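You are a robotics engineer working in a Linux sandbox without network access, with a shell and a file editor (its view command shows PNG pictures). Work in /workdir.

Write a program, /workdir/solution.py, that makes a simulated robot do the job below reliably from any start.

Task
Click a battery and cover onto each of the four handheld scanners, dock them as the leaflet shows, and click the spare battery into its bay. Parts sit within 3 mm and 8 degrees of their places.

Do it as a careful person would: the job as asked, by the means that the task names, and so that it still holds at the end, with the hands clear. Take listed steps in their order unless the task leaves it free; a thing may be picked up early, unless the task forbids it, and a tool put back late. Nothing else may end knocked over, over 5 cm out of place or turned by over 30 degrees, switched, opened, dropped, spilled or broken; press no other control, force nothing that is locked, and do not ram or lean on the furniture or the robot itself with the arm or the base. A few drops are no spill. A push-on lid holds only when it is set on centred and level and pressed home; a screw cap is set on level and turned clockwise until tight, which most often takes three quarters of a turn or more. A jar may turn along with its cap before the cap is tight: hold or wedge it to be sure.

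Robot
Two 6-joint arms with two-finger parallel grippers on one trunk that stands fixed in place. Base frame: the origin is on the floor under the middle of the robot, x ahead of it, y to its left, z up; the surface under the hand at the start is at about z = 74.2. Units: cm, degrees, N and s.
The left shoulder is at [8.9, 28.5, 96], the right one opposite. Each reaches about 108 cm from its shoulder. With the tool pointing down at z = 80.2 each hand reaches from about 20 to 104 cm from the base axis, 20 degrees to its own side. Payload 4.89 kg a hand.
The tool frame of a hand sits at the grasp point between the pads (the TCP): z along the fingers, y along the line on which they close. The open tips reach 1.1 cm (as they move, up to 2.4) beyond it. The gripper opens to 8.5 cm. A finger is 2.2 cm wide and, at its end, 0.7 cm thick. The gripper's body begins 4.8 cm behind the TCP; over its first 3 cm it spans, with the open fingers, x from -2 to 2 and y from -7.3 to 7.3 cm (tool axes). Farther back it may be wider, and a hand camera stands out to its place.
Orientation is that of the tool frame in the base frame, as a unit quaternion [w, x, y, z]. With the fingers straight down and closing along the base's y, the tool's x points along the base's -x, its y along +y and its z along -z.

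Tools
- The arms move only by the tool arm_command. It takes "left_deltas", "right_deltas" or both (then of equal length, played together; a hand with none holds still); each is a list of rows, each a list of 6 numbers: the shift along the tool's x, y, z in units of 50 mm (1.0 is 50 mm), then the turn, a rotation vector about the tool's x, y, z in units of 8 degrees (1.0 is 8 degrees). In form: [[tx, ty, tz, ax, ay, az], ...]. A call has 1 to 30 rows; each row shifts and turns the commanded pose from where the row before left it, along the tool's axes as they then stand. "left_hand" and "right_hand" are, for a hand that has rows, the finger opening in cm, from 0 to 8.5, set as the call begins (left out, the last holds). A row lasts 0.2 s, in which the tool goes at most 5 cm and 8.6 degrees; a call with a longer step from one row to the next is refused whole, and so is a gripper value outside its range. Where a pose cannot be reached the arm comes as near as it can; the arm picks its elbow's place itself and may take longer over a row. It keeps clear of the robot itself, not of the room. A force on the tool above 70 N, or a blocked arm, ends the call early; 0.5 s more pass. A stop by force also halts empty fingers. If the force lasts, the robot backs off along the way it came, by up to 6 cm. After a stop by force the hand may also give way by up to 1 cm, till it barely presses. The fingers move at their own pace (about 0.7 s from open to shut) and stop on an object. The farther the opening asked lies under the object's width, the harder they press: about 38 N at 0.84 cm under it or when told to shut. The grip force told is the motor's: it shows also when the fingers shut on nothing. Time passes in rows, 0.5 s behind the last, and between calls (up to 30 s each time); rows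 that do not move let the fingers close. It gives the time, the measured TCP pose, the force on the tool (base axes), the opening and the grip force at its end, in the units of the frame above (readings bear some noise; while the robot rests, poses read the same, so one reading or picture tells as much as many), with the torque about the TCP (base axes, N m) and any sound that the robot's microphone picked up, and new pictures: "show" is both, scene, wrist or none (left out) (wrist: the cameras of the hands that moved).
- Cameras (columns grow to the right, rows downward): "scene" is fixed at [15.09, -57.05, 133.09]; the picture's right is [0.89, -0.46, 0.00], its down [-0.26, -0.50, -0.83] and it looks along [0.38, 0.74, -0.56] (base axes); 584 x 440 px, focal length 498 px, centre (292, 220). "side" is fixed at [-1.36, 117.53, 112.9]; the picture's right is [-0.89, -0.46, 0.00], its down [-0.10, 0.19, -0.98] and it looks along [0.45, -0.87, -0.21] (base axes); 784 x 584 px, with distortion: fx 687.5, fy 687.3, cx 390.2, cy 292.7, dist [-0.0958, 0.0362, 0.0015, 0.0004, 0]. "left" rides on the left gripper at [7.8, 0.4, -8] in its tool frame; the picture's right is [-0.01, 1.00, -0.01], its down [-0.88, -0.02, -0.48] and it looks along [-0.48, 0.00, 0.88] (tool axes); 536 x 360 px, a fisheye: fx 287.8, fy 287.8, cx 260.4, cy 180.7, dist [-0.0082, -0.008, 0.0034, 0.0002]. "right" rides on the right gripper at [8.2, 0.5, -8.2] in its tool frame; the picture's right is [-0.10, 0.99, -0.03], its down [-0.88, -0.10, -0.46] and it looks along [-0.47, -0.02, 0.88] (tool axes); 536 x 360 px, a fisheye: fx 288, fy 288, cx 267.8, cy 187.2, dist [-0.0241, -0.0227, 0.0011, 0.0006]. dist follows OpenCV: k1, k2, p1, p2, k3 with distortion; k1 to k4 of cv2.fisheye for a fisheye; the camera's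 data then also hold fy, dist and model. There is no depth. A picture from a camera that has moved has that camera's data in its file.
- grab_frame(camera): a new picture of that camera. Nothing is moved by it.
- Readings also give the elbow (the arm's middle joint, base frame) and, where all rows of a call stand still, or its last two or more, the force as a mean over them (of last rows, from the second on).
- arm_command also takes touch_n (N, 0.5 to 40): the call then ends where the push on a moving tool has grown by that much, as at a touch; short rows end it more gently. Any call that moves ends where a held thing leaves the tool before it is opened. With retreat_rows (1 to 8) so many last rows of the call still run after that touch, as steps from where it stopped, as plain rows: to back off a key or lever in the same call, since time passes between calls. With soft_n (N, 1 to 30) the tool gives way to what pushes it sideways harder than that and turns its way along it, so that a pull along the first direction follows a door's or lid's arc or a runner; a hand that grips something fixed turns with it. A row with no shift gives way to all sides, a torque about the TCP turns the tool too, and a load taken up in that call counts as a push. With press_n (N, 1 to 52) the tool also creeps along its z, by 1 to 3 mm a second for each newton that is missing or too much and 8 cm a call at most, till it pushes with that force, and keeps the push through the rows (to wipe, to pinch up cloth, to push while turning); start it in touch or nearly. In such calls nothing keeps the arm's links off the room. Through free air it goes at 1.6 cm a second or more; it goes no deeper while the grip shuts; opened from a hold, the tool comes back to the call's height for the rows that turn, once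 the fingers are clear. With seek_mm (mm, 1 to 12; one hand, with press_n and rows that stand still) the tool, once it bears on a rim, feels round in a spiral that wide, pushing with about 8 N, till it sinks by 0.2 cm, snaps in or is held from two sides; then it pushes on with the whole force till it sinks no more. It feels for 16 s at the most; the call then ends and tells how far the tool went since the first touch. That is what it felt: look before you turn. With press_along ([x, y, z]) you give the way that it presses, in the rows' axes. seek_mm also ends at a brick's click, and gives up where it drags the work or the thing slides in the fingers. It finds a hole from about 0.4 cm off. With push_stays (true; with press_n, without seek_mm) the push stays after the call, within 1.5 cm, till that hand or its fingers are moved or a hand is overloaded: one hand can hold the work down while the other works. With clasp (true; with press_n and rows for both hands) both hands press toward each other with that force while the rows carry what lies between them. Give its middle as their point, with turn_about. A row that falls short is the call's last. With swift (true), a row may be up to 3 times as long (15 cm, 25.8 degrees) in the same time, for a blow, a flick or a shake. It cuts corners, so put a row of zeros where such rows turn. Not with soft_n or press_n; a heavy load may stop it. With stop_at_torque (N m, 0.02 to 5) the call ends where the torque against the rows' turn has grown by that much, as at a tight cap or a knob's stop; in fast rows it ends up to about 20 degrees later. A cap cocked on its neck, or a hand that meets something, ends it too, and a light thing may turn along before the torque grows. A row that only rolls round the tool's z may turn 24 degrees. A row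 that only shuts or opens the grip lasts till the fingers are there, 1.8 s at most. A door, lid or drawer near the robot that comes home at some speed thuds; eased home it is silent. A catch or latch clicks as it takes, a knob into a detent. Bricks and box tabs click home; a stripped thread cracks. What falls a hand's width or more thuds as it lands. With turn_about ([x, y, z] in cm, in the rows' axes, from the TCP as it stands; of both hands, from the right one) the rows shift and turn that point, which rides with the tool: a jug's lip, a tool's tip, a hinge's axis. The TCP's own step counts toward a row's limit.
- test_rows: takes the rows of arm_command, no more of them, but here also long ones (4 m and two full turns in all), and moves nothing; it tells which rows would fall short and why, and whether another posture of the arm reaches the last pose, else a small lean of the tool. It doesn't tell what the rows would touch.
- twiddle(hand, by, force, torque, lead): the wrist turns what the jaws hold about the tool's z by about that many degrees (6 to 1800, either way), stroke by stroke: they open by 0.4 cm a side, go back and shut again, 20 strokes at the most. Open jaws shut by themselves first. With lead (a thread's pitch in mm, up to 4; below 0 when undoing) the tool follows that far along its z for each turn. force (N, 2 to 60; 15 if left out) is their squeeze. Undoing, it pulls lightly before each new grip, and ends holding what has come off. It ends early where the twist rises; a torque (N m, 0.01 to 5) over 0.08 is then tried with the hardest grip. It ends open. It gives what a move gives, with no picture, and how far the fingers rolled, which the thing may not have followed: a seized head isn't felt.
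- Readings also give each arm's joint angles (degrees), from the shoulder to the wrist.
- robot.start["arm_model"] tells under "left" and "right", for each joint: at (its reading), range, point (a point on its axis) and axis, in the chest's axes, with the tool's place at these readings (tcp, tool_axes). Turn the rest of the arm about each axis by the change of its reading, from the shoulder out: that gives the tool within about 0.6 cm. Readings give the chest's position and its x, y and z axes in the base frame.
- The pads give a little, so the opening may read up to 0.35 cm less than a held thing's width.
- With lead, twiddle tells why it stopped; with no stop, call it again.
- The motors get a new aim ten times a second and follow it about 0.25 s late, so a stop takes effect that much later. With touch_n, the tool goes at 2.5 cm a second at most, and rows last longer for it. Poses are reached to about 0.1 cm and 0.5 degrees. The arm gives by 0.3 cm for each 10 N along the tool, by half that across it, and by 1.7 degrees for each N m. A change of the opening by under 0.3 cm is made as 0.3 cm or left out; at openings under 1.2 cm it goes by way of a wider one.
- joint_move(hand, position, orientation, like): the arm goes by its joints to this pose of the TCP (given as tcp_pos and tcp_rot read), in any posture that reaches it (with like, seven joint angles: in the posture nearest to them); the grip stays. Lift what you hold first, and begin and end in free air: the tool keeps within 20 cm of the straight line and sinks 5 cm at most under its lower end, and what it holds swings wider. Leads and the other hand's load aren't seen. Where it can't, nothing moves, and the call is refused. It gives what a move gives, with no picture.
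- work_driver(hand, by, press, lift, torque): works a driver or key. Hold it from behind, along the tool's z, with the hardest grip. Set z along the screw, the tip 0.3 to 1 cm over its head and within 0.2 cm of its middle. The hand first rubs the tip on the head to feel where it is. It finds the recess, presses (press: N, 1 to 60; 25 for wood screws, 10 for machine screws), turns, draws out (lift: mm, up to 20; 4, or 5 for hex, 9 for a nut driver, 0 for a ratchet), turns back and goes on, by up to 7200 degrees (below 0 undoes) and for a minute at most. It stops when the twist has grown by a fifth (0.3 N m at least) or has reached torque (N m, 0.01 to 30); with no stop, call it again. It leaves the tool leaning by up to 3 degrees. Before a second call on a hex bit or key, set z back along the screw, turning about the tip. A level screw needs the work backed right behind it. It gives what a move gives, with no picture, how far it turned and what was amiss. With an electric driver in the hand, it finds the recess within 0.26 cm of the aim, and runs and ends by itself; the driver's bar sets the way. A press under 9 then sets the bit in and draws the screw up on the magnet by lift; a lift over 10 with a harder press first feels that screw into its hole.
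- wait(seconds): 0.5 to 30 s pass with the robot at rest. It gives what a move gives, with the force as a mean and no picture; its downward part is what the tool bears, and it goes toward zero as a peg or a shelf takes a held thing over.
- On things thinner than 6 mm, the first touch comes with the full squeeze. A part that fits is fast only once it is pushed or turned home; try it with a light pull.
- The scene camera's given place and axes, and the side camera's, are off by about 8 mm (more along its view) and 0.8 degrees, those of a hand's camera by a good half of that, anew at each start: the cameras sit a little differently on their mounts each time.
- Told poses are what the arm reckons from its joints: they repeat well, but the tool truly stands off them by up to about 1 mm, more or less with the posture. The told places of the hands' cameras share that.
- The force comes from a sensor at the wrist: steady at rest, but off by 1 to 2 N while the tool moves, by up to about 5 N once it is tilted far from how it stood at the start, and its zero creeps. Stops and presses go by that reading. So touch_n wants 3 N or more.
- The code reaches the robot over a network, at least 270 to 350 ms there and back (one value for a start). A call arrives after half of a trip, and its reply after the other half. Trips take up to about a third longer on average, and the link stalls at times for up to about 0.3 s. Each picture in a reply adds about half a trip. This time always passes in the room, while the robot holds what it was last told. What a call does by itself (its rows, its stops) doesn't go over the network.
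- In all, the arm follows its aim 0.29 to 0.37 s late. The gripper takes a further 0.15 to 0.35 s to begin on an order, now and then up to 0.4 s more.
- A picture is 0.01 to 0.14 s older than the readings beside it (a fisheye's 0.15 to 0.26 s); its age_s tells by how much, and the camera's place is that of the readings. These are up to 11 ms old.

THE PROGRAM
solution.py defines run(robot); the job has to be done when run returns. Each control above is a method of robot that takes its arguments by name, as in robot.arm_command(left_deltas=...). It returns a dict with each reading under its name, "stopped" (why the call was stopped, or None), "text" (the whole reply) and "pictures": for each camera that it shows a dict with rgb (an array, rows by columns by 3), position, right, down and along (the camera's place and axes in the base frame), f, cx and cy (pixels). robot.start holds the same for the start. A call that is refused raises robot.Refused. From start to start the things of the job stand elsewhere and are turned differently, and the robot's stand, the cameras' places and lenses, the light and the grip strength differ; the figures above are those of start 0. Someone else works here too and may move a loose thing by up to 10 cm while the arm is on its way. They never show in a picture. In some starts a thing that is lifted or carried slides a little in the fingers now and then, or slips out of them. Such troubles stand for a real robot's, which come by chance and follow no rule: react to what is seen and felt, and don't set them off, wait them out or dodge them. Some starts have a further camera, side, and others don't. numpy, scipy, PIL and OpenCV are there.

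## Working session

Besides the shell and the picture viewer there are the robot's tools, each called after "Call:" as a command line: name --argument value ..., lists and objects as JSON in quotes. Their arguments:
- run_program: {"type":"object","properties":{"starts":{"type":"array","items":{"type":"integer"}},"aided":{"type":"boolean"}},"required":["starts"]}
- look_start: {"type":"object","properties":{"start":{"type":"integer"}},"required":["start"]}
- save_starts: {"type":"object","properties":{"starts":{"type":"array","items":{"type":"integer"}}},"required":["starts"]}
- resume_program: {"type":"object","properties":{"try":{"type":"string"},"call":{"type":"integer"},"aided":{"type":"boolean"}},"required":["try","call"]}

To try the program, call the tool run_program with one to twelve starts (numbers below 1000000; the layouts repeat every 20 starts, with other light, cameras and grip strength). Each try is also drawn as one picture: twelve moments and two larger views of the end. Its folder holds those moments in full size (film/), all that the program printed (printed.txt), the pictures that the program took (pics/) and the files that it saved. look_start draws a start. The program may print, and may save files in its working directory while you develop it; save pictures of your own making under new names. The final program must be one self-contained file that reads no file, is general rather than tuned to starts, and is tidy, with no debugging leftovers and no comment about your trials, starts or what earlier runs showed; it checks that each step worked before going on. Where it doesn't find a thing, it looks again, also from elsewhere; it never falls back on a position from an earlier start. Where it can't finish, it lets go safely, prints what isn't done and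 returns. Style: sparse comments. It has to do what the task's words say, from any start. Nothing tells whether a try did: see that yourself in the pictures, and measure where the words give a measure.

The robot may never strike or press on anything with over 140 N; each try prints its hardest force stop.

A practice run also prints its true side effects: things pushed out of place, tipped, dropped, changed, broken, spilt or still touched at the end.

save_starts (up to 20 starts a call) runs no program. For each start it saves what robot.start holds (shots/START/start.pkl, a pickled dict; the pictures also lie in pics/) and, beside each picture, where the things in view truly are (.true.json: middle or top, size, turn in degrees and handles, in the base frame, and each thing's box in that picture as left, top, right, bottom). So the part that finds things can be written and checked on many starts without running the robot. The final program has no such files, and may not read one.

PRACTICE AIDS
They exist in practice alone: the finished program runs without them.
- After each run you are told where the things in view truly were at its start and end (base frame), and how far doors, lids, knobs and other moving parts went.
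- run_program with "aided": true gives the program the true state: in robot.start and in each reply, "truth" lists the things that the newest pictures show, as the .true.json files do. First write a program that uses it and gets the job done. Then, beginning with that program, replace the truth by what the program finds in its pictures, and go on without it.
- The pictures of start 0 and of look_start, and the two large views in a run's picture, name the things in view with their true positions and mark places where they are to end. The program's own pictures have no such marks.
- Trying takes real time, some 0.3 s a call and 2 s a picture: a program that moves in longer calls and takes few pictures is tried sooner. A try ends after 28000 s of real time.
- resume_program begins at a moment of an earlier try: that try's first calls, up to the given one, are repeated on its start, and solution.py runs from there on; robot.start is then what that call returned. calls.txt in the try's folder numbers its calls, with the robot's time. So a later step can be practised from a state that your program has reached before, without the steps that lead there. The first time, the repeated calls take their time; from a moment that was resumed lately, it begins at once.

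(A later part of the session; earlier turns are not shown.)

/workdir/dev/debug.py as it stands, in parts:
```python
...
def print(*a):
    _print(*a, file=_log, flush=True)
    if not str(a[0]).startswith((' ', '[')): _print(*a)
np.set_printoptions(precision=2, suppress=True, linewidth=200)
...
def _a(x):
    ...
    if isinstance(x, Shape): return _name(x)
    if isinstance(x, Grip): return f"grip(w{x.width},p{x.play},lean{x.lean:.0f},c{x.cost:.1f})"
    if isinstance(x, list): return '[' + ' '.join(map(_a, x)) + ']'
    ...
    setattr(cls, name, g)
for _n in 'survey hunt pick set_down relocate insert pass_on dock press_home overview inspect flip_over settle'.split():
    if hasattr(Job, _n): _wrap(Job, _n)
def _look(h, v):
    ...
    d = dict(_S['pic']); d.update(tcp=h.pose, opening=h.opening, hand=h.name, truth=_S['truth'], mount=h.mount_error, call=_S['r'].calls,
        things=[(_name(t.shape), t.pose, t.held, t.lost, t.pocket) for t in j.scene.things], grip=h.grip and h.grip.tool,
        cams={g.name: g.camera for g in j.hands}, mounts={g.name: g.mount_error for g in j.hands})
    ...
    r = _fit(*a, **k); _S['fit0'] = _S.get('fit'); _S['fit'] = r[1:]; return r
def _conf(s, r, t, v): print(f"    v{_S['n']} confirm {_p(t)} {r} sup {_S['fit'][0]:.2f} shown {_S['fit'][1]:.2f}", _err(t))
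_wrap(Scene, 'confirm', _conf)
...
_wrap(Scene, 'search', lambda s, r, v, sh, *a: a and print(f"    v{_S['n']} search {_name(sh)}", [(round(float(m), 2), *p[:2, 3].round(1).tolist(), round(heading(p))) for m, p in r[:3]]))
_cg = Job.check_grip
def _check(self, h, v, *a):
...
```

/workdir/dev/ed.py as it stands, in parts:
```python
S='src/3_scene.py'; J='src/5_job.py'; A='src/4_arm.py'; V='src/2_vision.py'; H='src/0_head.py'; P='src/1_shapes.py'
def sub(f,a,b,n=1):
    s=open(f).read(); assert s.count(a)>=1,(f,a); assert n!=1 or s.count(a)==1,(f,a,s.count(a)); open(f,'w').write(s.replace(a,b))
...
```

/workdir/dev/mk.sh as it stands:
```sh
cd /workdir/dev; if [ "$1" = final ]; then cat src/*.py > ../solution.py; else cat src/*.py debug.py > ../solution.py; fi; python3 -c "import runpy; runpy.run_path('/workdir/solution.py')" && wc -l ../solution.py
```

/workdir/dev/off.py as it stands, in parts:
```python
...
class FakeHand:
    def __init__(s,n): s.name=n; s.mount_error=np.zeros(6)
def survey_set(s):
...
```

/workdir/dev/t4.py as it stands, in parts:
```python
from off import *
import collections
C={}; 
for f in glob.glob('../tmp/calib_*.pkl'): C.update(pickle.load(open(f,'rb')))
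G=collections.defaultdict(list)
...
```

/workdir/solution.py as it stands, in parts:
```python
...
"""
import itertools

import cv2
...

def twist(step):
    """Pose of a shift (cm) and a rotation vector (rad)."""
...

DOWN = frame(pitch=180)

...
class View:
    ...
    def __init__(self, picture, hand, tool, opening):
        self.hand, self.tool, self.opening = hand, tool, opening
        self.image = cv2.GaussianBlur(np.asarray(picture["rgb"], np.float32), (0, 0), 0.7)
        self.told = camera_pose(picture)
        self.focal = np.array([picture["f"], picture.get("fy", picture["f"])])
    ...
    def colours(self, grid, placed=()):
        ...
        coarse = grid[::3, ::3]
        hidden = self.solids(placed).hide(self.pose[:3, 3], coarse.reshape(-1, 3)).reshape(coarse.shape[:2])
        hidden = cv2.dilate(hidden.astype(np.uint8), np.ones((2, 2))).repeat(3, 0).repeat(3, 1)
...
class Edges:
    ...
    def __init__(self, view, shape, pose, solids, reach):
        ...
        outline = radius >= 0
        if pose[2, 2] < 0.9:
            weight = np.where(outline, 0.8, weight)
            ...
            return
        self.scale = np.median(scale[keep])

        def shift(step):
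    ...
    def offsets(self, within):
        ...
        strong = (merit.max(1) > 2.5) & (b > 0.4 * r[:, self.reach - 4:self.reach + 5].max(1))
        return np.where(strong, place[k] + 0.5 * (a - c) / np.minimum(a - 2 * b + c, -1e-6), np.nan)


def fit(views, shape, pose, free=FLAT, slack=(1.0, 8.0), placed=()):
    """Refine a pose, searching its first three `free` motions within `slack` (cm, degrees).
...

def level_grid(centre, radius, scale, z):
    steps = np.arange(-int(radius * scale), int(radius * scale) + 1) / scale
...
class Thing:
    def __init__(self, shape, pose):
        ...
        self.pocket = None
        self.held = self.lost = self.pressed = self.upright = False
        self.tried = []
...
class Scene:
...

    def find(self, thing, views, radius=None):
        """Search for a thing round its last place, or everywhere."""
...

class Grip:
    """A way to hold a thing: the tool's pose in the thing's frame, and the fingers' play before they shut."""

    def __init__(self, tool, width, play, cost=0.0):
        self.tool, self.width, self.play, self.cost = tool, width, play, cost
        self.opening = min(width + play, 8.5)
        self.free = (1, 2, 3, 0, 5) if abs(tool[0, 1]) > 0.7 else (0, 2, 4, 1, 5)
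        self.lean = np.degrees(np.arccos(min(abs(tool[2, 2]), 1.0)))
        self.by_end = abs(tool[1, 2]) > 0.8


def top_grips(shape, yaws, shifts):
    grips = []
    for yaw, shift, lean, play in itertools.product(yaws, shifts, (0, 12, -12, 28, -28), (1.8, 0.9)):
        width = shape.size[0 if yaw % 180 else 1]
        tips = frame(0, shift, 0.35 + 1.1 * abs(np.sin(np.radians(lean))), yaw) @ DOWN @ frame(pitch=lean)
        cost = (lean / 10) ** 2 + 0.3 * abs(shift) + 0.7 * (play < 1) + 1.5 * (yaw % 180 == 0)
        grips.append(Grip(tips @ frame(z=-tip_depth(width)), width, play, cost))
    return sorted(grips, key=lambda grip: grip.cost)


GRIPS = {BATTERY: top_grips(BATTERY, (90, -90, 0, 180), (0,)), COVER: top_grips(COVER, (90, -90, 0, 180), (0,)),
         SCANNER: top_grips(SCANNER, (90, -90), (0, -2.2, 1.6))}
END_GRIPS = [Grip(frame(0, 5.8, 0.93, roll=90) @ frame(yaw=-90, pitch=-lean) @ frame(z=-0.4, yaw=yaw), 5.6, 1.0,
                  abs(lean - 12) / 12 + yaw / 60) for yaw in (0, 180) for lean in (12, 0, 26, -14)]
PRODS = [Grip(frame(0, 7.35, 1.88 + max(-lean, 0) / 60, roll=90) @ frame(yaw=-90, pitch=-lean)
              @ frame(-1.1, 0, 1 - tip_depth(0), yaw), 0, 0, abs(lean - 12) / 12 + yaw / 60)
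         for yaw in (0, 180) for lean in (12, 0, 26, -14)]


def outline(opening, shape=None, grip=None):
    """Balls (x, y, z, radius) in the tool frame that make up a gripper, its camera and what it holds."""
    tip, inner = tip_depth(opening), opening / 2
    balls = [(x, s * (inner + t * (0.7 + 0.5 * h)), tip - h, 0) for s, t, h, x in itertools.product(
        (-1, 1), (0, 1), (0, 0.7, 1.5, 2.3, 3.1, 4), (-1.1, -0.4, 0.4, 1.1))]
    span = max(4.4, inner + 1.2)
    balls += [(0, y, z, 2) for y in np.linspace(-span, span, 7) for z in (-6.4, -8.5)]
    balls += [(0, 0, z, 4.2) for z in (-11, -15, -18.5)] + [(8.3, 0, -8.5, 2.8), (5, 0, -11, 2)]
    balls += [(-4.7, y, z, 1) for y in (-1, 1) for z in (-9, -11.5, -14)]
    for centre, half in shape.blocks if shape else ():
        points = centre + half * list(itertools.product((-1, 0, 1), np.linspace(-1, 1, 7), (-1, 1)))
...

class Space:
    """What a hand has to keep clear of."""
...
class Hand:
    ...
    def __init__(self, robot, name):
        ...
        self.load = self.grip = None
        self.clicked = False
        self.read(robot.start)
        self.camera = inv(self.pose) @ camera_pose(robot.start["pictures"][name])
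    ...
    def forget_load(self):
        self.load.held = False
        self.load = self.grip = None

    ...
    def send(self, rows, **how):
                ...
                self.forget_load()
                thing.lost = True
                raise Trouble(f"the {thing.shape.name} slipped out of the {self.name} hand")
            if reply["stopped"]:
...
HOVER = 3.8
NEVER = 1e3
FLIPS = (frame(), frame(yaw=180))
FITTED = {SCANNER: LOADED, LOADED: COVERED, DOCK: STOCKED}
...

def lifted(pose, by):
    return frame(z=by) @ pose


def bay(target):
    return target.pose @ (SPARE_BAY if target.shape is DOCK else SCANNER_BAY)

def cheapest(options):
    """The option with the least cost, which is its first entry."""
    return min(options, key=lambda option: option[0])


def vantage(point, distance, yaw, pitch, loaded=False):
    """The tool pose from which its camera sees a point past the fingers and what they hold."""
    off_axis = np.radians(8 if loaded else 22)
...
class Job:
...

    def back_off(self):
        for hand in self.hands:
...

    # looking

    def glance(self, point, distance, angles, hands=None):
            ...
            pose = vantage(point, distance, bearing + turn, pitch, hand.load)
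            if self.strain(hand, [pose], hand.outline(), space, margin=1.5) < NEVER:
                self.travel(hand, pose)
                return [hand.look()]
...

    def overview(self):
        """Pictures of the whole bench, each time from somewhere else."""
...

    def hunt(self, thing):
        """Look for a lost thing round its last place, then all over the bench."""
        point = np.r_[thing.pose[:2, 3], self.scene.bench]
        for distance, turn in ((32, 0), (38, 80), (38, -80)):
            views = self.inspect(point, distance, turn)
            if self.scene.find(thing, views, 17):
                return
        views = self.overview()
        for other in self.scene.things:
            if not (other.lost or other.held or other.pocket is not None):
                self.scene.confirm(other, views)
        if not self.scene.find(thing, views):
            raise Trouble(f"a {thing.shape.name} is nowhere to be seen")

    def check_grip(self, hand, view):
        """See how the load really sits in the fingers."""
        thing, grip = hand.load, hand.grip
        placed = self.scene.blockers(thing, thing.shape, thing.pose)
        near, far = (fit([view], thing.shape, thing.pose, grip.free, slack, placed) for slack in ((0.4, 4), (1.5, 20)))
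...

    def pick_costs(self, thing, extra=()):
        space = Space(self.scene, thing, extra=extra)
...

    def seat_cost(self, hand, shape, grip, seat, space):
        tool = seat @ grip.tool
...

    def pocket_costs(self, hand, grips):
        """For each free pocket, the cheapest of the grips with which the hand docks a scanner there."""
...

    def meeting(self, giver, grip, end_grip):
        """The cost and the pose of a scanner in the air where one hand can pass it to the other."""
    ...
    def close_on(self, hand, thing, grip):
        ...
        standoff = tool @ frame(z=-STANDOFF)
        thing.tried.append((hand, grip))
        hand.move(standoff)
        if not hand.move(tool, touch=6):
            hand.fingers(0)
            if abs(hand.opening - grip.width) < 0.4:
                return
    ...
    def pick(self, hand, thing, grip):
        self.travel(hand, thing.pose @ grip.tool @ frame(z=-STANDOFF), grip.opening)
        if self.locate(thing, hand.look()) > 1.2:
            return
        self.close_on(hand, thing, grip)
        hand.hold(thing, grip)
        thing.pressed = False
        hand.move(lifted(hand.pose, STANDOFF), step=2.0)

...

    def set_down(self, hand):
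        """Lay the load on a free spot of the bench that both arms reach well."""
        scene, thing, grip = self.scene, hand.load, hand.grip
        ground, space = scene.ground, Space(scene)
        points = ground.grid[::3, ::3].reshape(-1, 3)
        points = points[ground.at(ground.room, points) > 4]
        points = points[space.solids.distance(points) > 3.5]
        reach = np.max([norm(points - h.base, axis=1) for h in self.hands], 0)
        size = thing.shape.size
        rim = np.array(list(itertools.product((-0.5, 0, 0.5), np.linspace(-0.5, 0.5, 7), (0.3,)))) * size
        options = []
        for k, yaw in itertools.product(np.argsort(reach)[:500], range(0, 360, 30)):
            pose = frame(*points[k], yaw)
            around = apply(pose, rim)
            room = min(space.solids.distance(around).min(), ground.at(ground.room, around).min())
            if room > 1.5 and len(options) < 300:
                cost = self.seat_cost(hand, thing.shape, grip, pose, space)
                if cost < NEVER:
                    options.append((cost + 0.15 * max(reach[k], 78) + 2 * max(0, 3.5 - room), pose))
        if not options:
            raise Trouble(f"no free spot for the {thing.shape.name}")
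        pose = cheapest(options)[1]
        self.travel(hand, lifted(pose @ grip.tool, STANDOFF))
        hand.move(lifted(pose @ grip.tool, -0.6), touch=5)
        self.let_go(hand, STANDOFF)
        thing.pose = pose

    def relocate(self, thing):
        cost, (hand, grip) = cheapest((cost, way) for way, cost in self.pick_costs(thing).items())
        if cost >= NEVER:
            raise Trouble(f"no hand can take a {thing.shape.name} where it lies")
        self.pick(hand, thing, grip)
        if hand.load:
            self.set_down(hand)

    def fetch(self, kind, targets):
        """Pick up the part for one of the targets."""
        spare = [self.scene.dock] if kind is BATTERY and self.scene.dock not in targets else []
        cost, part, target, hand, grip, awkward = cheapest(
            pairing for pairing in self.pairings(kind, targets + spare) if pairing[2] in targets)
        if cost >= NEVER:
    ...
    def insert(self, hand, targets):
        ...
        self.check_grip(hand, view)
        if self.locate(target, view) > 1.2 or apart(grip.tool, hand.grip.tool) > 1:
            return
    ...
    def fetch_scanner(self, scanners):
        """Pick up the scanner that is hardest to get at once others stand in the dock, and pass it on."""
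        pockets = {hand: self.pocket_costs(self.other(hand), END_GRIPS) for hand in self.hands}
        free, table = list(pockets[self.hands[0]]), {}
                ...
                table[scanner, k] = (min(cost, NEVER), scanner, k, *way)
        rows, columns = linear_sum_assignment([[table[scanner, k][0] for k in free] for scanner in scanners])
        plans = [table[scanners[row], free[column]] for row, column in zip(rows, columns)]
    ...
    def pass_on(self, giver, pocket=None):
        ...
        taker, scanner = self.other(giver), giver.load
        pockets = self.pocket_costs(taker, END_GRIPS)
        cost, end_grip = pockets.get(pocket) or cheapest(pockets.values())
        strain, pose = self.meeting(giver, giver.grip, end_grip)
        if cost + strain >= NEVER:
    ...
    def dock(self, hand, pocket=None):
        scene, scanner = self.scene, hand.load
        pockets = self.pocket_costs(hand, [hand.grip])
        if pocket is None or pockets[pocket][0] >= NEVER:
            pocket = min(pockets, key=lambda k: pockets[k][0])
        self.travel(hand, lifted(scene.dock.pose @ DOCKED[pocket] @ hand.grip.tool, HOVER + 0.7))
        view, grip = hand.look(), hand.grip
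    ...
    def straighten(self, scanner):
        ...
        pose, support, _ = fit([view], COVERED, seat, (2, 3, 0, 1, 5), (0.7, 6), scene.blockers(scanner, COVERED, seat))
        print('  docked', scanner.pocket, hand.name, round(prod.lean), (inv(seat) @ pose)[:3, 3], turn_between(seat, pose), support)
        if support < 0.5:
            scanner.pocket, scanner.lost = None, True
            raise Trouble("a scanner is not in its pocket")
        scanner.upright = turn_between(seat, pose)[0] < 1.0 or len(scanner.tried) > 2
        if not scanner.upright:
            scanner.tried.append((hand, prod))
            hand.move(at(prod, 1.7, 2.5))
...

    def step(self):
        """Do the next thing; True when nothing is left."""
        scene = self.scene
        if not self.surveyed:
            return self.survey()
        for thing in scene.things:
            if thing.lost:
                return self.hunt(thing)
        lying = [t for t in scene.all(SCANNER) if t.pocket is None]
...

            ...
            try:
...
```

```bash
cd /workdir/dev; python3 - <<'E'
from ed import *
T='src/3b_trace.py'
sub(H,"import itertools\n","import functools\nimport itertools\n")
sub(H,'''def twist(step):''','''def lifted(pose, by):
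    return frame(z=by) @ pose


def twist(step):''')
sub(H,'''DOWN = frame(pitch=180)''','''def cheapest(options):
    """The option with the least cost, which is its first entry."""
    return min(options, key=lambda option: option[0])


DOWN = frame(pitch=180)
NEVER = 1e3''')
sub(J,'''def lifted(pose, by):
    return frame(z=by) @ pose


''','')
sub(J,'''def cheapest(options):
    """The option with the least cost, which is its first entry."""
    return min(options, key=lambda option: option[0])


''','')
sub(J,"NEVER = 1e3\n","")
sub(P,'''    def skin(self, step):''','''    def flipped(self, **turn):
        """A turn about the shape's middle."""
        return self.middle @ frame(**turn) @ inv(self.middle)

    def skin(self, step):''')
# vision
sub(V,"        self.hand, self.tool, self.opening = hand, tool, opening\n","        self.hand, self.tool, self.opening = hand, tool, opening\n        self.load = [(hand.load.pose, hand.load.shape.blocks)] if hand.load else []\n")
sub(V,"hidden = self.solids(placed).hide(","hidden = self.solids([*placed, *self.load]).hide(")
sub(V,"if pose[2, 2] < 0.9:","if pose[2, 2] < 1 - 1e-9:")
sub(V,"        self.scale = np.median(scale[keep])\n","        self.scale, self.detail = np.median(scale[keep]), (detail * scale)[keep]\n")
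sub(V,"        return np.where(strong, place[k]","        strong &= within <= np.maximum(self.detail, 4)\n        return np.where(strong, place[k]")
between(V,"def fit(views","def level_grid",'''def edges_in(views, shape, pose, placed, reach=0.0):
    found = (Edges(view, shape, pose, view.solids(placed), reach) for view in views)
    return [edges for edges in found if edges.shown > 0]


def refine(views, shape, pose, free, spans, placed, windows):
    """Draw a pose onto the edges that lie within ever narrower windows (px).

    Returns the pose, the share of edges that agree with it, and those edges.
    """
    for within in windows:
        found = edges_in(views, shape, pose, placed, max(within - 4, 0) / 6)
        if not found:
            return pose, 0.0, found
        offset = np.concatenate([e.offsets(within) for e in found])
        slopes = np.vstack([e.slopes[:, free] for e in found])
        weight = np.concatenate([e.weight for e in found])
        hit, offset, step = np.isfinite(offset), np.nan_to_num(offset), np.zeros(len(free))
        for _ in range(5):
            w = weight * hit / (1 + ((offset - slopes @ step) / max(0.8, within / 2 - 1.2)) ** 2)
            step = np.linalg.solve(slopes.T * w @ slopes + np.diag(0.3 / spans ** 2), slopes.T @ (w * offset))
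        pose = pose @ twist(step @ np.eye(6)[free])
    tolerance = np.concatenate([np.full(len(e.weight), 0.8 + 0.03 * e.scale) for e in found])
    agree = hit & (abs(offset - slopes @ step) < tolerance)
    return pose, weight[agree].sum() / weight.sum(), found


def fit(views, shape, pose, free=FLAT, slack=(1.0, 8.0), placed=()):
    """Refine a pose, after searching its first three `free` motions within `slack` (cm, degrees).

    Returns the pose, the share of edges that agree with it, and the share that is in sight.
    """
    free = list(free)
    spans = np.array([slack[0] if k < 3 else np.radians(slack[1]) for k in free])
    reach = 1.5 * slack[0] + np.radians(slack[1]) * shape.size.max() / 2
    for share in (1.0, 0.25):
        found = edges_in(views, shape, pose, placed, share * reach)
        if found:
            step = max(found, key=lambda e: e.shown * e.scale).best_step(free[:3], share * spans[:3])
            pose = pose @ twist(step @ np.eye(6)[free[:3]])
    pose, support, found = refine(views, shape, pose, free, spans, placed, (4, 3, 2, 2)[len(free) == 3:])
    return pose, support, max((e.shown for e in found), default=0.0)


''')
sub(S,"self.held = self.lost = self.pressed = self.upright = False","self.held = self.lost = self.astray = self.pressed = self.upright = False")
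open(T,'a').write('''

def leads(views, scene, thing, radius):
    """Places, the likeliest first, at which the views show something like a lost thing."""
    found = []
    for view in views:
        centre = thing.pose[:3, 3] if radius else view.pose[:3, 3]
        found += Traces(view, scene, thing, centre, radius or 40, 2).peaks(thing.shape)
        found += [(merit, pose[:3, 3]) for merit, pose in scene.search([view], thing.shape, centre, radius or 40, thing)[:1]]
    return [point for _, point in sorted(found, key=lambda f: 0.012 * norm((f[1] - thing.pose[:3, 3])[:2]) - f[0])]


def trace(views, scene, thing, point):
    """Find how a thing lies near a point, whichever way up; False if it is not there."""
    shape, spans, every = thing.shape, np.array([1, 1, 1, 0.3, 0.3, 0.3]), list(range(6))

    def settled(pose, windows):
        for stage in (windows[:-3], windows[-3:]):
            pose, support, found = refine(views, shape, pose, every, spans, scene.blockers(thing, shape, pose), stage)
        return (support - 0.42) * sum(e.weight.sum() for e in found) * scene.has_room(shape, pose, thing), support, pose

    roughs = [pose for _, pose in tumble(views, scene, thing, point)]
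    roughs += [pose for _, pose in scene.search(views[:1], shape, point, 4 + shape.size[1], thing)[:1]]
    flips = [shape.flipped(pitch=pitch, yaw=yaw) for pitch in (0, 180) for yaw in (0, 180)[:2 - shape.symmetric]]
    fits = [settled(rough @ flip, (14, 11, 8, 6, 4, 3, 2)) for rough in roughs for flip in flips]
    best = max(fits, key=lambda f: f[0])[2]
    fits += [settled(best @ flip, (6, 4, 3, 2, 2)) for flip in flips]
    merit, support, pose = max(fits, key=lambda f: f[0])
    if support < 0.55 or merit < 15:
        return False
    thing.astray = pose[2, 2] < np.cos(np.radians(4)) or pose[2, 3] > scene.bench + 0.4
    scene.put(thing, pose if thing.astray else frame(*pose[:2, 3], scene.bench, heading(pose)))
    for k, seat in enumerate(scene.dock.pose @ seat for seat in DOCKED):
        if shape is COVERED and apart(pose, seat) < 1.2 and norm(turn_between(pose, seat)) < 10:
            thing.pocket, thing.astray, thing.upright = k, False, False
    return True
''')
# arm
between(A,"class Grip:","class Space:",'''class Grip:
    """A way to hold a thing: the tool's pose in the thing's frame, and the fingers' play before they shut."""

    def __init__(self, tool, width, play, cost=0.0):
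        self.tool, self.width, self.play, self.cost = tool, width, play, cost
        self.opening = min(width + play, 8.5)
        self.free = (1, 2, 3, 0, 5) if abs(tool[0, 1]) > 0.7 else (0, 2, 4, 1, 5)
        self.by_end = tool[1, 2] < -0.8 and tool[1, 3] > 4
        tips = apply(tool, [(x, 0, tip_depth(width)) for x in (-1.1, 1.1)])
        self.from_top = tool[2, 2] < -0.8 and tips[:, 2].min() > 0.1


def top_grips(shape, shifts=(0,), leans=(0, 12, -12, 28, -28), depths=((0.35, 0, 0),)):
    """Grips across the width or the length; a depth is the tips' height, their lead and a cost."""
    yaws = (90, -90) if shape is SCANNER else (90, -90, 0, 180)
    for yaw, shift, lean, (height, lead, cost), play in itertools.product(yaws, shifts, leans, depths, (1.8, 0.9)):
        width, slant = shape.size[0 if yaw % 180 else 1], 1.1 * np.sin(np.radians(lean))
        tips = frame(0, shift, height + abs(slant), yaw) @ DOWN @ frame(lead * slant, pitch=lean)
        cost += 0.3 * abs(shift) + 0.7 * (play < 1) + 1.5 * (yaw % 180 == 0)
        yield Grip(tips @ frame(z=-tip_depth(width)), width, play, cost)


def all_grips(shape):
    """Grips from every side, for a thing that lies any way up."""
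    shifts, most = ((0, -2.2, 1.6, -4.5), 45) if shape is SCANNER else ((0,), 90)
    depths = ((0.35, 1, 0), (0.35, 0, 1.5), (0.7, 0.5, 3), (0.35, -1, 6))[:3 if shape is SCANNER else 4]
    for grip in top_grips(shape, shifts, range(-most, most + 1, 15), depths):
        yield grip
        yield Grip(shape.flipped(pitch=180) @ grip.tool, grip.width, grip.play, grip.cost)


def lean_cost(tool):
    return (np.degrees(np.arccos(np.clip(-tool[2, 2], -1, 1))) / 10) ** 2


GRIPS = {BATTERY: [*top_grips(BATTERY)], COVER: [*top_grips(COVER)], SCANNER: [*top_grips(SCANNER, (0, -2.2, 1.6))]}
END_GRIPS = [Grip(frame(0, 5.8, 0.93, roll=90) @ frame(yaw=-90, pitch=-lean) @ frame(z=-0.4, yaw=yaw), 5.6, 1.0,
                  abs(lean - 12) / 12 + yaw / 60) for yaw in (0, 180) for lean in (12, 0, 26, -14)]
PRODS = [Grip(frame(0, 7.35, 1.88 + max(-lean, 0) / 60, roll=90) @ frame(yaw=-90, pitch=-lean)
              @ frame(-1.1, 0, 1 - tip_depth(0), yaw), 0, 0, abs(lean - 12) / 12 + yaw / 60)
         for yaw in (0, 180) for lean in (12, 0, 26, -14)]


@functools.lru_cache(maxsize=500)
def outline(opening, shape=None, grip=None):
    """Balls (x, y, z, radius) in the tool frame that make up a gripper, its camera and what it holds."""
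    tip, inner = tip_depth(opening), opening / 2
    balls = [(x, s * (inner + t * (0.7 + 0.5 * h)), tip - h, 0) for s, t, h, x in itertools.product(
        (-1, 1), (0, 1), (0, 0.7, 1.5, 2.3, 3.1, 4), (-1.1, -0.4, 0.4, 1.1))]
    span = max(4.4, inner + 1.2)
    balls += [(0, y, z, 2) for y in np.linspace(-span, span, 7) for z in (-6.4, -8.5)]
    balls += [(0, 0, z, 4.2) for z in (-11, -15, -18.5)] + [(8.3, 0, -8.5, 2.8), (5, 0, -11, 2)]
    balls += [(-4.7, y, z, 1) for y in (-1, 1) for z in (-9, -11.5, -14)]
    for centre, half in shape.blocks if shape else ():
        points = centre + half * list(itertools.product((-1, 0, 1), np.linspace(-1, 1, 7), (-1, 1)))
        balls += [(*p, 0) for p in apply(inv(grip.tool), points)]
    return np.array(balls)


@functools.lru_cache(maxsize=500)
def compatible(grip, other):
    """Whether two hands can hold the same thing by these grips."""
    points, radii = outline(8)[:, :3], outline(8)[:, 3]
    return (cdist(apply(grip.tool, points), apply(other.tool, points)) - radii - radii[:, None]).min() > 0.8


def underside(poses, balls):
    """The height of an outline's lowest point at each pose, with some room to spare under its bulky parts."""
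    return (poses[..., 2, :3] @ balls[:, :3].T - 1.4 * balls[:, 3]).min(-1) + poses[..., 2, 3]


LEANS = np.array([DOWN @ frame(pitch=lean) for lean in range(-32, 62)])


def laying(shape, grip):
    """The cost of putting a held thing down, and the tool's pose for it over a spot at the origin.

    It is cheapest to leave it the right way up; on its side it is half way there.
    """
    poses = LEANS @ inv(grip.tool) @ shape.middle
    low = np.minimum(underside(LEANS, outline(grip.width, shape, grip)), underside(LEANS, outline(grip.width)) - 0.15)
    axis = abs(poses[:, 2, :3]).argmax(1)
    fall = poses[:, 2, 3] - low - shape.size[axis] / 2
    costs = np.where(axis == 2, 50 * (poses[:, 2, 2] < 0) + 8 * fall, 25 + 8 * axis + 100 * fall)
    k = np.argmin(costs + NEVER * (axis < 2) * (shape.kind is SCANNER))
    return costs[k], frame(*-poses[k, :2, 3], -low[k]) @ LEANS[k]


''')
sub(A,"        self.clicked = False\n        self.read(robot.start)","        self.clicked, self.fumbles = False, 0\n        self.read(robot.start)")
sub(A,"        self.load.held = False\n        self.load = self.grip = None","        self.load.held, self.fumbles = False, 0\n        self.load = self.grip = None")
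sub(A,"                thing.lost = True\n","                thing.lost = thing.astray = True\n")
# job
sub(J,'''            if self.strain(hand, [pose], hand.outline(), space, margin=1.5) < NEVER:
                self.travel(hand, pose)''','''            opening = None if hand.load else 8.5
            if self.strain(hand, [pose], hand.outline(opening), space, margin=1.5) < NEVER:
                self.travel(hand, pose, opening)''')
sub(J,'''    def overview(self):''','''    def circle(self, point, distance):
        """A view of a point from above, and slanting ones from three sides."""
        views = self.inspect(point, distance) or self.inspect(point, distance + 9)
        for turn in (-120, 0, 120):
            angles = [(turn + t, -12) for t in (0, 30, -30)] + [(turn + t, 50) for t in (180, 150, 210)]
            views += self.glance(point, distance, angles) or self.glance(point, distance + 9, angles)
        return views

    def overview(self):''')
between(J,"    def hunt(self, thing):","    def check_grip",'''    def hunt(self, thing):
        """Look for a lost thing round its last place, then all over the bench."""
        scene, point, tried = self.scene, np.r_[thing.pose[:2, 3], self.scene.bench], []
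        for turn, radius in ((0, 22), (80, 22), (-80, 22), (None, None)):
            views = self.inspect(point, 32 + abs(turn) / 12, turn) if radius else self.overview()
            scene.review(views)
            if not thing.astray and scene.find(thing, views, radius):
                return
            for lead in leads(views, scene, thing, radius)[:2] if thing is not scene.dock else ():
                if all(norm(lead - other) > 4 for other in tried):
                    tried.append(lead)
                    close = self.circle(lead, 18 + thing.shape.size[1] / 2)
                    scene.review(close)
                    if close and trace(close, scene, thing, lead):
                        return
        raise Trouble(f"a {thing.shape.name} is nowhere to be seen")

''')
sub(S,'''    def find(self, thing, views, radius=None):''','''    def review(self, views):
        """Refit the things on the bench that are well in sight."""
        for thing in self.things:
            seeing = [view for view in views if view.frames(thing.pose[:3, 3], 60)]
            if seeing and thing.pocket is None and not (thing.lost or thing.held or thing.astray):
                self.confirm(thing, seeing)

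    def find(self, thing, views, radius=None):''')
between(J,"    def pick_costs(self","    def seat_cost",'''    def pick_cost(self, hand, thing, grip, space):
        tool = thing.pose @ grip.tool
        poses = [tool, tool @ frame(z=-STANDOFF / 2), tool @ frame(z=-STANDOFF), lifted(tool, STANDOFF)]
        return (grip.cost + self.strain(hand, poses, outline(grip.opening), space) + 0.02 * apart(tool, hand.park)
                + 2 * sum(apart(tool, other) < 0.5 and norm(turn_between(tool, other)) < 10 for other in thing.tried))

    def pick_costs(self, thing, extra=()):
        space = Space(self.scene, thing, extra=extra)
        return {(hand, grip): lean_cost(grip.tool) + self.pick_cost(hand, thing, grip, space)
                for hand, grip in itertools.product(self.hands, GRIPS[thing.shape.kind])}

''')
between(J,"    def pocket_costs(self","    def meeting",'''    def dockings(self, hand, grips):
        """What it costs the hand to dock a scanner, as (cost, pocket, grip) for all free pockets."""
        scene = self.scene
        space, taken = Space(scene, scene.dock, *(t for t in scene.things if t.astray)), {t.pocket for t in scene.things}
        return [(grip.cost + self.seat_cost(hand, COVERED, grip, scene.dock.pose @ seat, space), k, grip)
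                for grip in grips for k, seat in enumerate(DOCKED) if k not in taken]

''')
sub(J,'''def vantage(''','''def handing(grip, dockings, pocket=None):
    """The cheapest of the other hand's dockings that can follow on a grip, if possible into this pocket."""
    return cheapest((cost + NEVER * (not compatible(grip, end_grip)) + 100 * (pocket not in (None, k)), k, end_grip)
                    for cost, k, end_grip in dockings)


def vantage(''')
sub(J,"        thing.tried.append((hand, grip))\n","        thing.tried.append(tool)\n")
sub(J,'''        hand.move(standoff)
        raise Trouble(f"the {hand.name} hand missed''','''        hand.move(standoff)
        thing.lost = not thing.held
        thing.astray = thing.lost and (thing.astray or len(thing.tried) > 1)
        raise Trouble(f"the {hand.name} hand missed''')
sub(J,"        if self.locate(thing, hand.look()) > 1.2:\n            return\n        self.close_on","        if not thing.astray and self.locate(thing, hand.look()) > 1.2:\n            return\n        self.close_on")
sub(J,"        thing.pressed = False\n","        thing.pressed = thing.astray = False\n")
between(J,"    def set_down(self, hand):","    def relocate",'''    def set_down(self, hand):
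        """Lay the load on a free spot of the bench that both arms reach well, and no earlier try was made at."""
        scene, thing, grip = self.scene, hand.load, hand.grip
        ground, space = scene.ground, Space(scene)
        awkward, tool = laying(thing.shape, grip)
        points = ground.grid[::3, ::3].reshape(-1, 3)
        points = points[ground.at(ground.room, points) > 4]
        points = points[space.solids.distance(points) > 3.5]
        reach = np.max([norm(points - h.base, axis=1) for h in self.hands], 0)
        rim = apply(tool @ inv(grip.tool), thing.shape.skin(2.5)[0])
        options = []
        for k, yaw in itertools.product(np.argsort(reach)[:500], range(0, 360, 30)):
            spot = frame(*points[k], yaw)
            around = apply(spot, rim)
            room = min(space.solids.distance(around).min(), ground.at(ground.room, around).min())
            if room > 1.5 and len(options) < 600:
                cost = self.seat_cost(hand, thing.shape, grip, spot @ tool @ inv(grip.tool), space)
                if cost < NEVER:
                    cost += 3 * sum(apart(spot, other) < 5 for other in thing.tried)
                    options.append((cost + 0.15 * max(reach[k], 78) + 2 * max(0, 4 - room), spot @ tool))
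        if not options:
            raise Trouble(f"no free spot for the {thing.shape.name}")
        tool = cheapest(options)[1]
        self.travel(hand, lifted(tool, STANDOFF))
        if not hand.move(lifted(tool, 0.6), step=1.0, touch=6):
            hand.move(lifted(tool, -1.5), step=0.1, touch=4)
        thing.lost = thing.astray = awkward > 2 or abs(hand.pose[2, 3] - tool[2, 3]) > 0.35
        self.let_go(hand, STANDOFF)

    def retrieve(self, thing):
        """Pick up a thing that lies askew, on its side or upside down, by the grip that gets it furthest."""
        space, shape, options = Space(self.scene, thing), thing.shape, []
        dockings = {hand: self.dockings(hand, END_GRIPS) if shape is COVERED else [] for hand in self.hands}
        body = Solids([(thing.pose, shape.blocks)])
        for grip in [*all_grips(shape.kind), *END_GRIPS * (shape is COVERED)]:
            tool, balls = thing.pose @ grip.tool, outline(grip.opening)
            if (tool[2, 2] > -0.45 or min(underside(tool, balls), underside(tool, outline(grip.width))) < self.scene.bench + 0.15
                    or (body.distance(apply(tool, balls[:, :3])) - balls[:, 3]).min() < 0.3):
                continue
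            for hand in self.hands:
                onward = [laying(shape, grip)[0] + 4 * (shape is COVERED or not grip.from_top)]
                if shape is COVERED:
                    onward += [handing(grip, dockings[self.other(hand)])[0]]
                    onward += [cost for cost, _, end_grip in dockings[hand] if end_grip is grip]
                options.append((min(onward) + 0.15 * lean_cost(tool) + self.pick_cost(hand, thing, grip, space), hand, grip))
        cost, hand, grip = cheapest(options + [(NEVER, None, None)])
        if cost >= NEVER:
            thing.lost = True
            raise Trouble(f"no hand can take the {shape.name} as it lies")
        self.pick(hand, thing, grip)

''')
sub(J,"        if cost >= NEVER:\n            return self.set_down(hand)\n        self.travel(hand, lifted(bay","        if cost >= NEVER or not hand.grip.from_top:\n            return self.set_down(hand)\n        self.travel(hand, lifted(bay")
sub(J,"or apart(grip.tool, hand.grip.tool) > 1:","or apart(grip.tool, hand.grip.tool) > 1 or not hand.grip.from_top:")
between(J,"        pockets = {hand: self.pocket_costs(self.other","        rows, columns = linear_sum_assignment([[table[scanner",'''        dockings = {hand: self.dockings(self.other(hand), END_GRIPS) for hand in self.hands}
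        free, table = sorted({k for _, k, _ in dockings[self.hands[0]]}), {}
        for scanner in scanners:
            picks = self.pick_costs(scanner)
            for k in free:
                cost, *way = cheapest((cost + handing(grip, dockings[hand], k)[0], hand, grip)
                                      for (hand, grip), cost in picks.items())
                table[scanner, k] = (min(cost, NEVER), scanner, k, *way)
''')
sub(J,'''        pockets = self.pocket_costs(taker, END_GRIPS)
        cost, end_grip = pockets.get(pocket) or cheapest(pockets.values())
''','''        cost, pocket, end_grip = handing(giver.grip, self.dockings(taker, END_GRIPS), pocket)
''')
sub(J,'''        pockets = self.pocket_costs(hand, [hand.grip])
        if pocket is None or pockets[pocket][0] >= NEVER:
            pocket = min(pockets, key=lambda k: pockets[k][0])
''','''        cost, pocket = cheapest((cost + 100 * (k != pocket), k) for cost, k, _ in self.dockings(hand, [hand.grip]))
        if cost >= NEVER:
            return self.set_down(hand)
''')
sub(J,"        print('  docked', scanner.pocket, hand.name, round(prod.lean), (inv(seat) @ pose)[:3, 3], turn_between(seat, pose), support)\n","")
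sub(J,"            scanner.pocket, scanner.lost = None, True\n","            scanner.pocket, scanner.lost, scanner.astray = None, True, True\n")
sub(J,"scanner.tried.append((hand, prod))","scanner.tried.append(at(prod, 0, 0))")
between(J,"    def step(self):",None,'''    def step(self):
        """Do the next thing; True when nothing is left."""
        scene = self.scene
        if not self.surveyed:
            return self.survey()
        for thing in scene.things:
            if thing.lost:
                return self.hunt(thing)
        hand = next((hand for hand in self.hands if hand.load), None)
        lying = [t for t in scene.all(SCANNER) if t.pocket is None]
        shape = next((s for s in (SCANNER, LOADED, COVERED) if any(t.shape is s for t in lying)), scene.dock.shape)
        targets = [t for t in lying + [scene.dock] if t.shape is shape]
        astray = [t for t in scene.things if t.astray]
        if hand and hand.fumbles < 2 and not astray:
            if hand.load.shape is TAKES.get(shape):
                return self.insert(hand, targets)
            if hand.load.shape is shape is COVERED:
                return self.dock(hand) if hand.grip.by_end else self.pass_on(hand)
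        if hand:
            return self.set_down(hand)
        for part, target in itertools.product(scene.all(TAKES.get(shape)), targets):
            if (apart(part.pose, bay(target)) < 0.4 and askew(part.pose, target.pose) < 6
                    and part.pose[2, 2] > 0.99 and not part.pressed):
                return self.press_home(part, target)
        if astray:
            return self.retrieve(max(astray, key=lambda t: t.pose[2, 3]))
        unchecked = [t for t in scene.all(SCANNER) if not t.upright]
        if unchecked and not lying:
            return self.straighten(min(unchecked, key=lambda t: t.pocket))
        if shape is COVERED:
            cost, spare, *_ = self.pairings(BATTERY, [scene.dock])[0]
            return self.relocate(spare) if cost >= NEVER else self.fetch_scanner(targets)
        return shape is STOCKED or self.fetch(TAKES[shape], targets)

    def undone(self):
        """What is left to do, in words."""
        if not self.surveyed:
            return ["everything"]
        scanners = self.scene.all(SCANNER)
        counts = {"batteries to fit": sum(t.shape is SCANNER for t in scanners),
                  "covers to fit": sum(t.shape is not COVERED for t in scanners),
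                  "scanners to dock": sum(t.pocket is None for t in scanners),
                  "scanners to check in the dock": sum(not t.upright for t in scanners),
                  "spare battery to stow": int(self.scene.dock.shape is DOCK)}
        return [f"{count} {what}" for what, count in counts.items() if count]

    def work(self):
        """Take step after step until the job is done, or no longer gets on."""
        attempts = collections.Counter()
        while attempts[str(self.undone())] < 40:
            attempts[str(self.undone())] += 1
            try:
                if self.step():
                    return
            except Trouble as trouble:
                print(trouble)
                attempts[str(self.undone())] += 2
                for hand in self.hands:
                    hand.fumbles += bool(hand.load)
                    self.attempt(self.back_off, hand)

    def attempt(self, action, *arguments):
        try:
            action(*arguments)
        except Trouble as trouble:
            print(trouble)

    def withdraw(self):
        """Put down whatever is still held, and bring both hands clear."""
        for hand in self.hands:
            if hand.load:
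                self.attempt(self.set_down, hand)
        for hand in self.hands:
            self.attempt(self.travel, hand, hand.park, None, False)


def run(robot):
    job = Job(robot)
    job.work()
    job.withdraw()
    print("not done: " + ", ".join(job.undone()) if job.undone() else "done")
''')
between(J,"    def back_off(self):","    # looking",'''    def back_off(self, hand):
        if self.airspace(hand).clearance(hand.balls(hand.pose[None], hand.outline()))[0] < 0.5:
            away = lifted(hand.pose, 5) if hand.load else hand.pose @ frame(z=-STANDOFF)
            hand.move(hand.raised(away, 0))

''')
sub('off.py',"s.mount_error=np.zeros(6)","s.mount_error=np.zeros(6); s.load=None")
sub('ed.py',"def sub(","T='src/3b_trace.py'\ndef sub(")
sub('debug.py',"lean{x.lean:.0f}","lean{10*lean_cost(x.tool)**.5:.0f}")
sub('debug.py',"flip_over settle","retrieve circle straighten shove")
sub('debug.py',"_cg = Job.check_grip",'''_trace = trace
def trace(views, scene, t, point):
    r = _trace(views, scene, t, point)
    print(f"    TRACE v{views[0].number}-{_S['n']} at {point[0]:.1f},{point[1]:.1f} {r} {_p(t)} z {t.pose[2,3]-scene.bench:.1f} tilt {np.degrees(np.arccos(np.clip(t.pose[2,2],-1,1))):.0f}", _err(t)); return r
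_review = Scene.review
def _rv(s, v):
    _S['quiet'] = True; _review(s, v); _S['quiet'] = False
Scene.review = _rv
_cg = Job.check_grip''')
sub('debug.py',"def _conf(s, r, t, v): print(","def _conf(s, r, t, v): _S.get('quiet') or print(")
sub('debug.py',"grip=h.grip and h.grip.tool,","grip=h.grip and h.grip.tool, astray=[t.astray for t in j.scene.things],")
sub('debug.py',"    if not str(a[0]).startswith((' ', '[')): _print(*a)","    if str(a[0]).startswith(('done', 'not done', 'Traceback', 'cpu')): _print(*a)")
open('inject.py','w').write('''
# ---- injected drops (development only)
import random
_send = Hand.send
def _drop_send(h, rows, **how):
    rnd = _S.setdefault('rnd', random.Random(int(1e4 * abs(h.camera[0, 3] * 1e3 % 1))))
    t = h.load
    if t and 'touch_n' not in how and len(rows) > 7 and _S.get('drops', 0) < DROPS and getattr(t, 'drops', 0) < 1 and rnd.random() < RATE[t.shape.kind.name]:
        k = rnd.randrange(2, len(rows)); _S['drops'] = _S.get('drops', 0) + 1; t.drops = 1
        _send(h, rows[:k], **how)
        if t.shape.kind is not SCANNER:
            j = _S['job']
            for _ in range(8):
                p = lifted(h.pose, rnd.uniform(1, 4)) @ frame(pitch=rnd.uniform(-45, 70), roll=rnd.uniform(-40, 40))
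                if j.strain(h, h.line(h.pose, p, 2), h.outline(), j.airspace(h), 0.5) < NEVER:
                    h.move(p); break
        print(f"    DROP {_p(t)} z {t.pose[2,3]:.1f}")
        h.forget_load(); _send(h, STILL, **{h.name + '_hand': 8.5}); t.lost = t.astray = True
        raise Trouble('dropped on purpose')
    return _send(h, rows, **how)
Hand.send = _drop_send
DROPS = 9; RATE = dict(battery=0.6, cover=0.7, scanner=0.35)
''')
open('mk.sh','w').write('''cd /workdir/dev; export LC_ALL=C; if [ "$1" = final ]; then cat src/*.py > ../solution.py; else cat src/*.py debug.py $1 > ../solution.py; fi; python3 -c "import runpy; runpy.run_path('/workdir/solution.py')" && wc -l ../solution.py\n''')
sub(H,"import functools\n","import collections\nimport functools\n")
E
cat > t28.py <<'E'
from t26 import *
import off
ims=[]
for a in sys.argv[1:]:
    r,ns=a.split(':'); L=[loadv(r,int(n)) for n in ns.split(',')]; V=[v for v,s in L]; sc=L[0][1]; th=next(t for t in sc.things if t.lost)
    pt=leads(V[:1],sc,th,22)[0]
    u=min((u for u in V[0].truth if NAMES.get(u['name']) is th.shape.kind),key=lambda u:norm(u['centre'][:2]-pt[:2])); 
    t0=time.time(); ok=trace(V,sc,th,pt); print(a,ok,desc(th.shape,th.pose),'truth',u['centre'],u['yaw'],u['tilt'],f'{time.time()-t0:.1f}s')
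E
OMP_NUM_THREADS=1 python3 t28.py 020_start216:55,56,57 020_start217:56,57,58 015_start201:24,25,26 014_start5:36 020_start219:70; bash mk.sh inject.py
```

```text
020_start216:55,56,57 True [65.52  6.47 78.15] yaw 86 tilt 171 truth [65.6, 6.4, 77.9] 86.0 171 5.7s
020_start217:56,57,58 True [63.74 -9.61 76.16] yaw -29 tilt 178 truth [63.8, -9.5, 76.2] -29.0 180 5.7s
015_start201:24,25,26 True [ 65.82 -14.13  75.58] yaw 168 tilt 143 truth [65.8, -14.1, 75.7] 167.0 144 2.3s
014_start5:36 True [ 80.89 -42.71  74.28] yaw 169 tilt 0 truth [81.6, -44.8, 80.4] -179.0 0 1.8s
020_start219:70 True [64.38  2.61 75.5 ] yaw -129 tilt 16 truth [64.4, 2.6, 75.5] 52.0 18 1.8s
1870 ../solution.py
```

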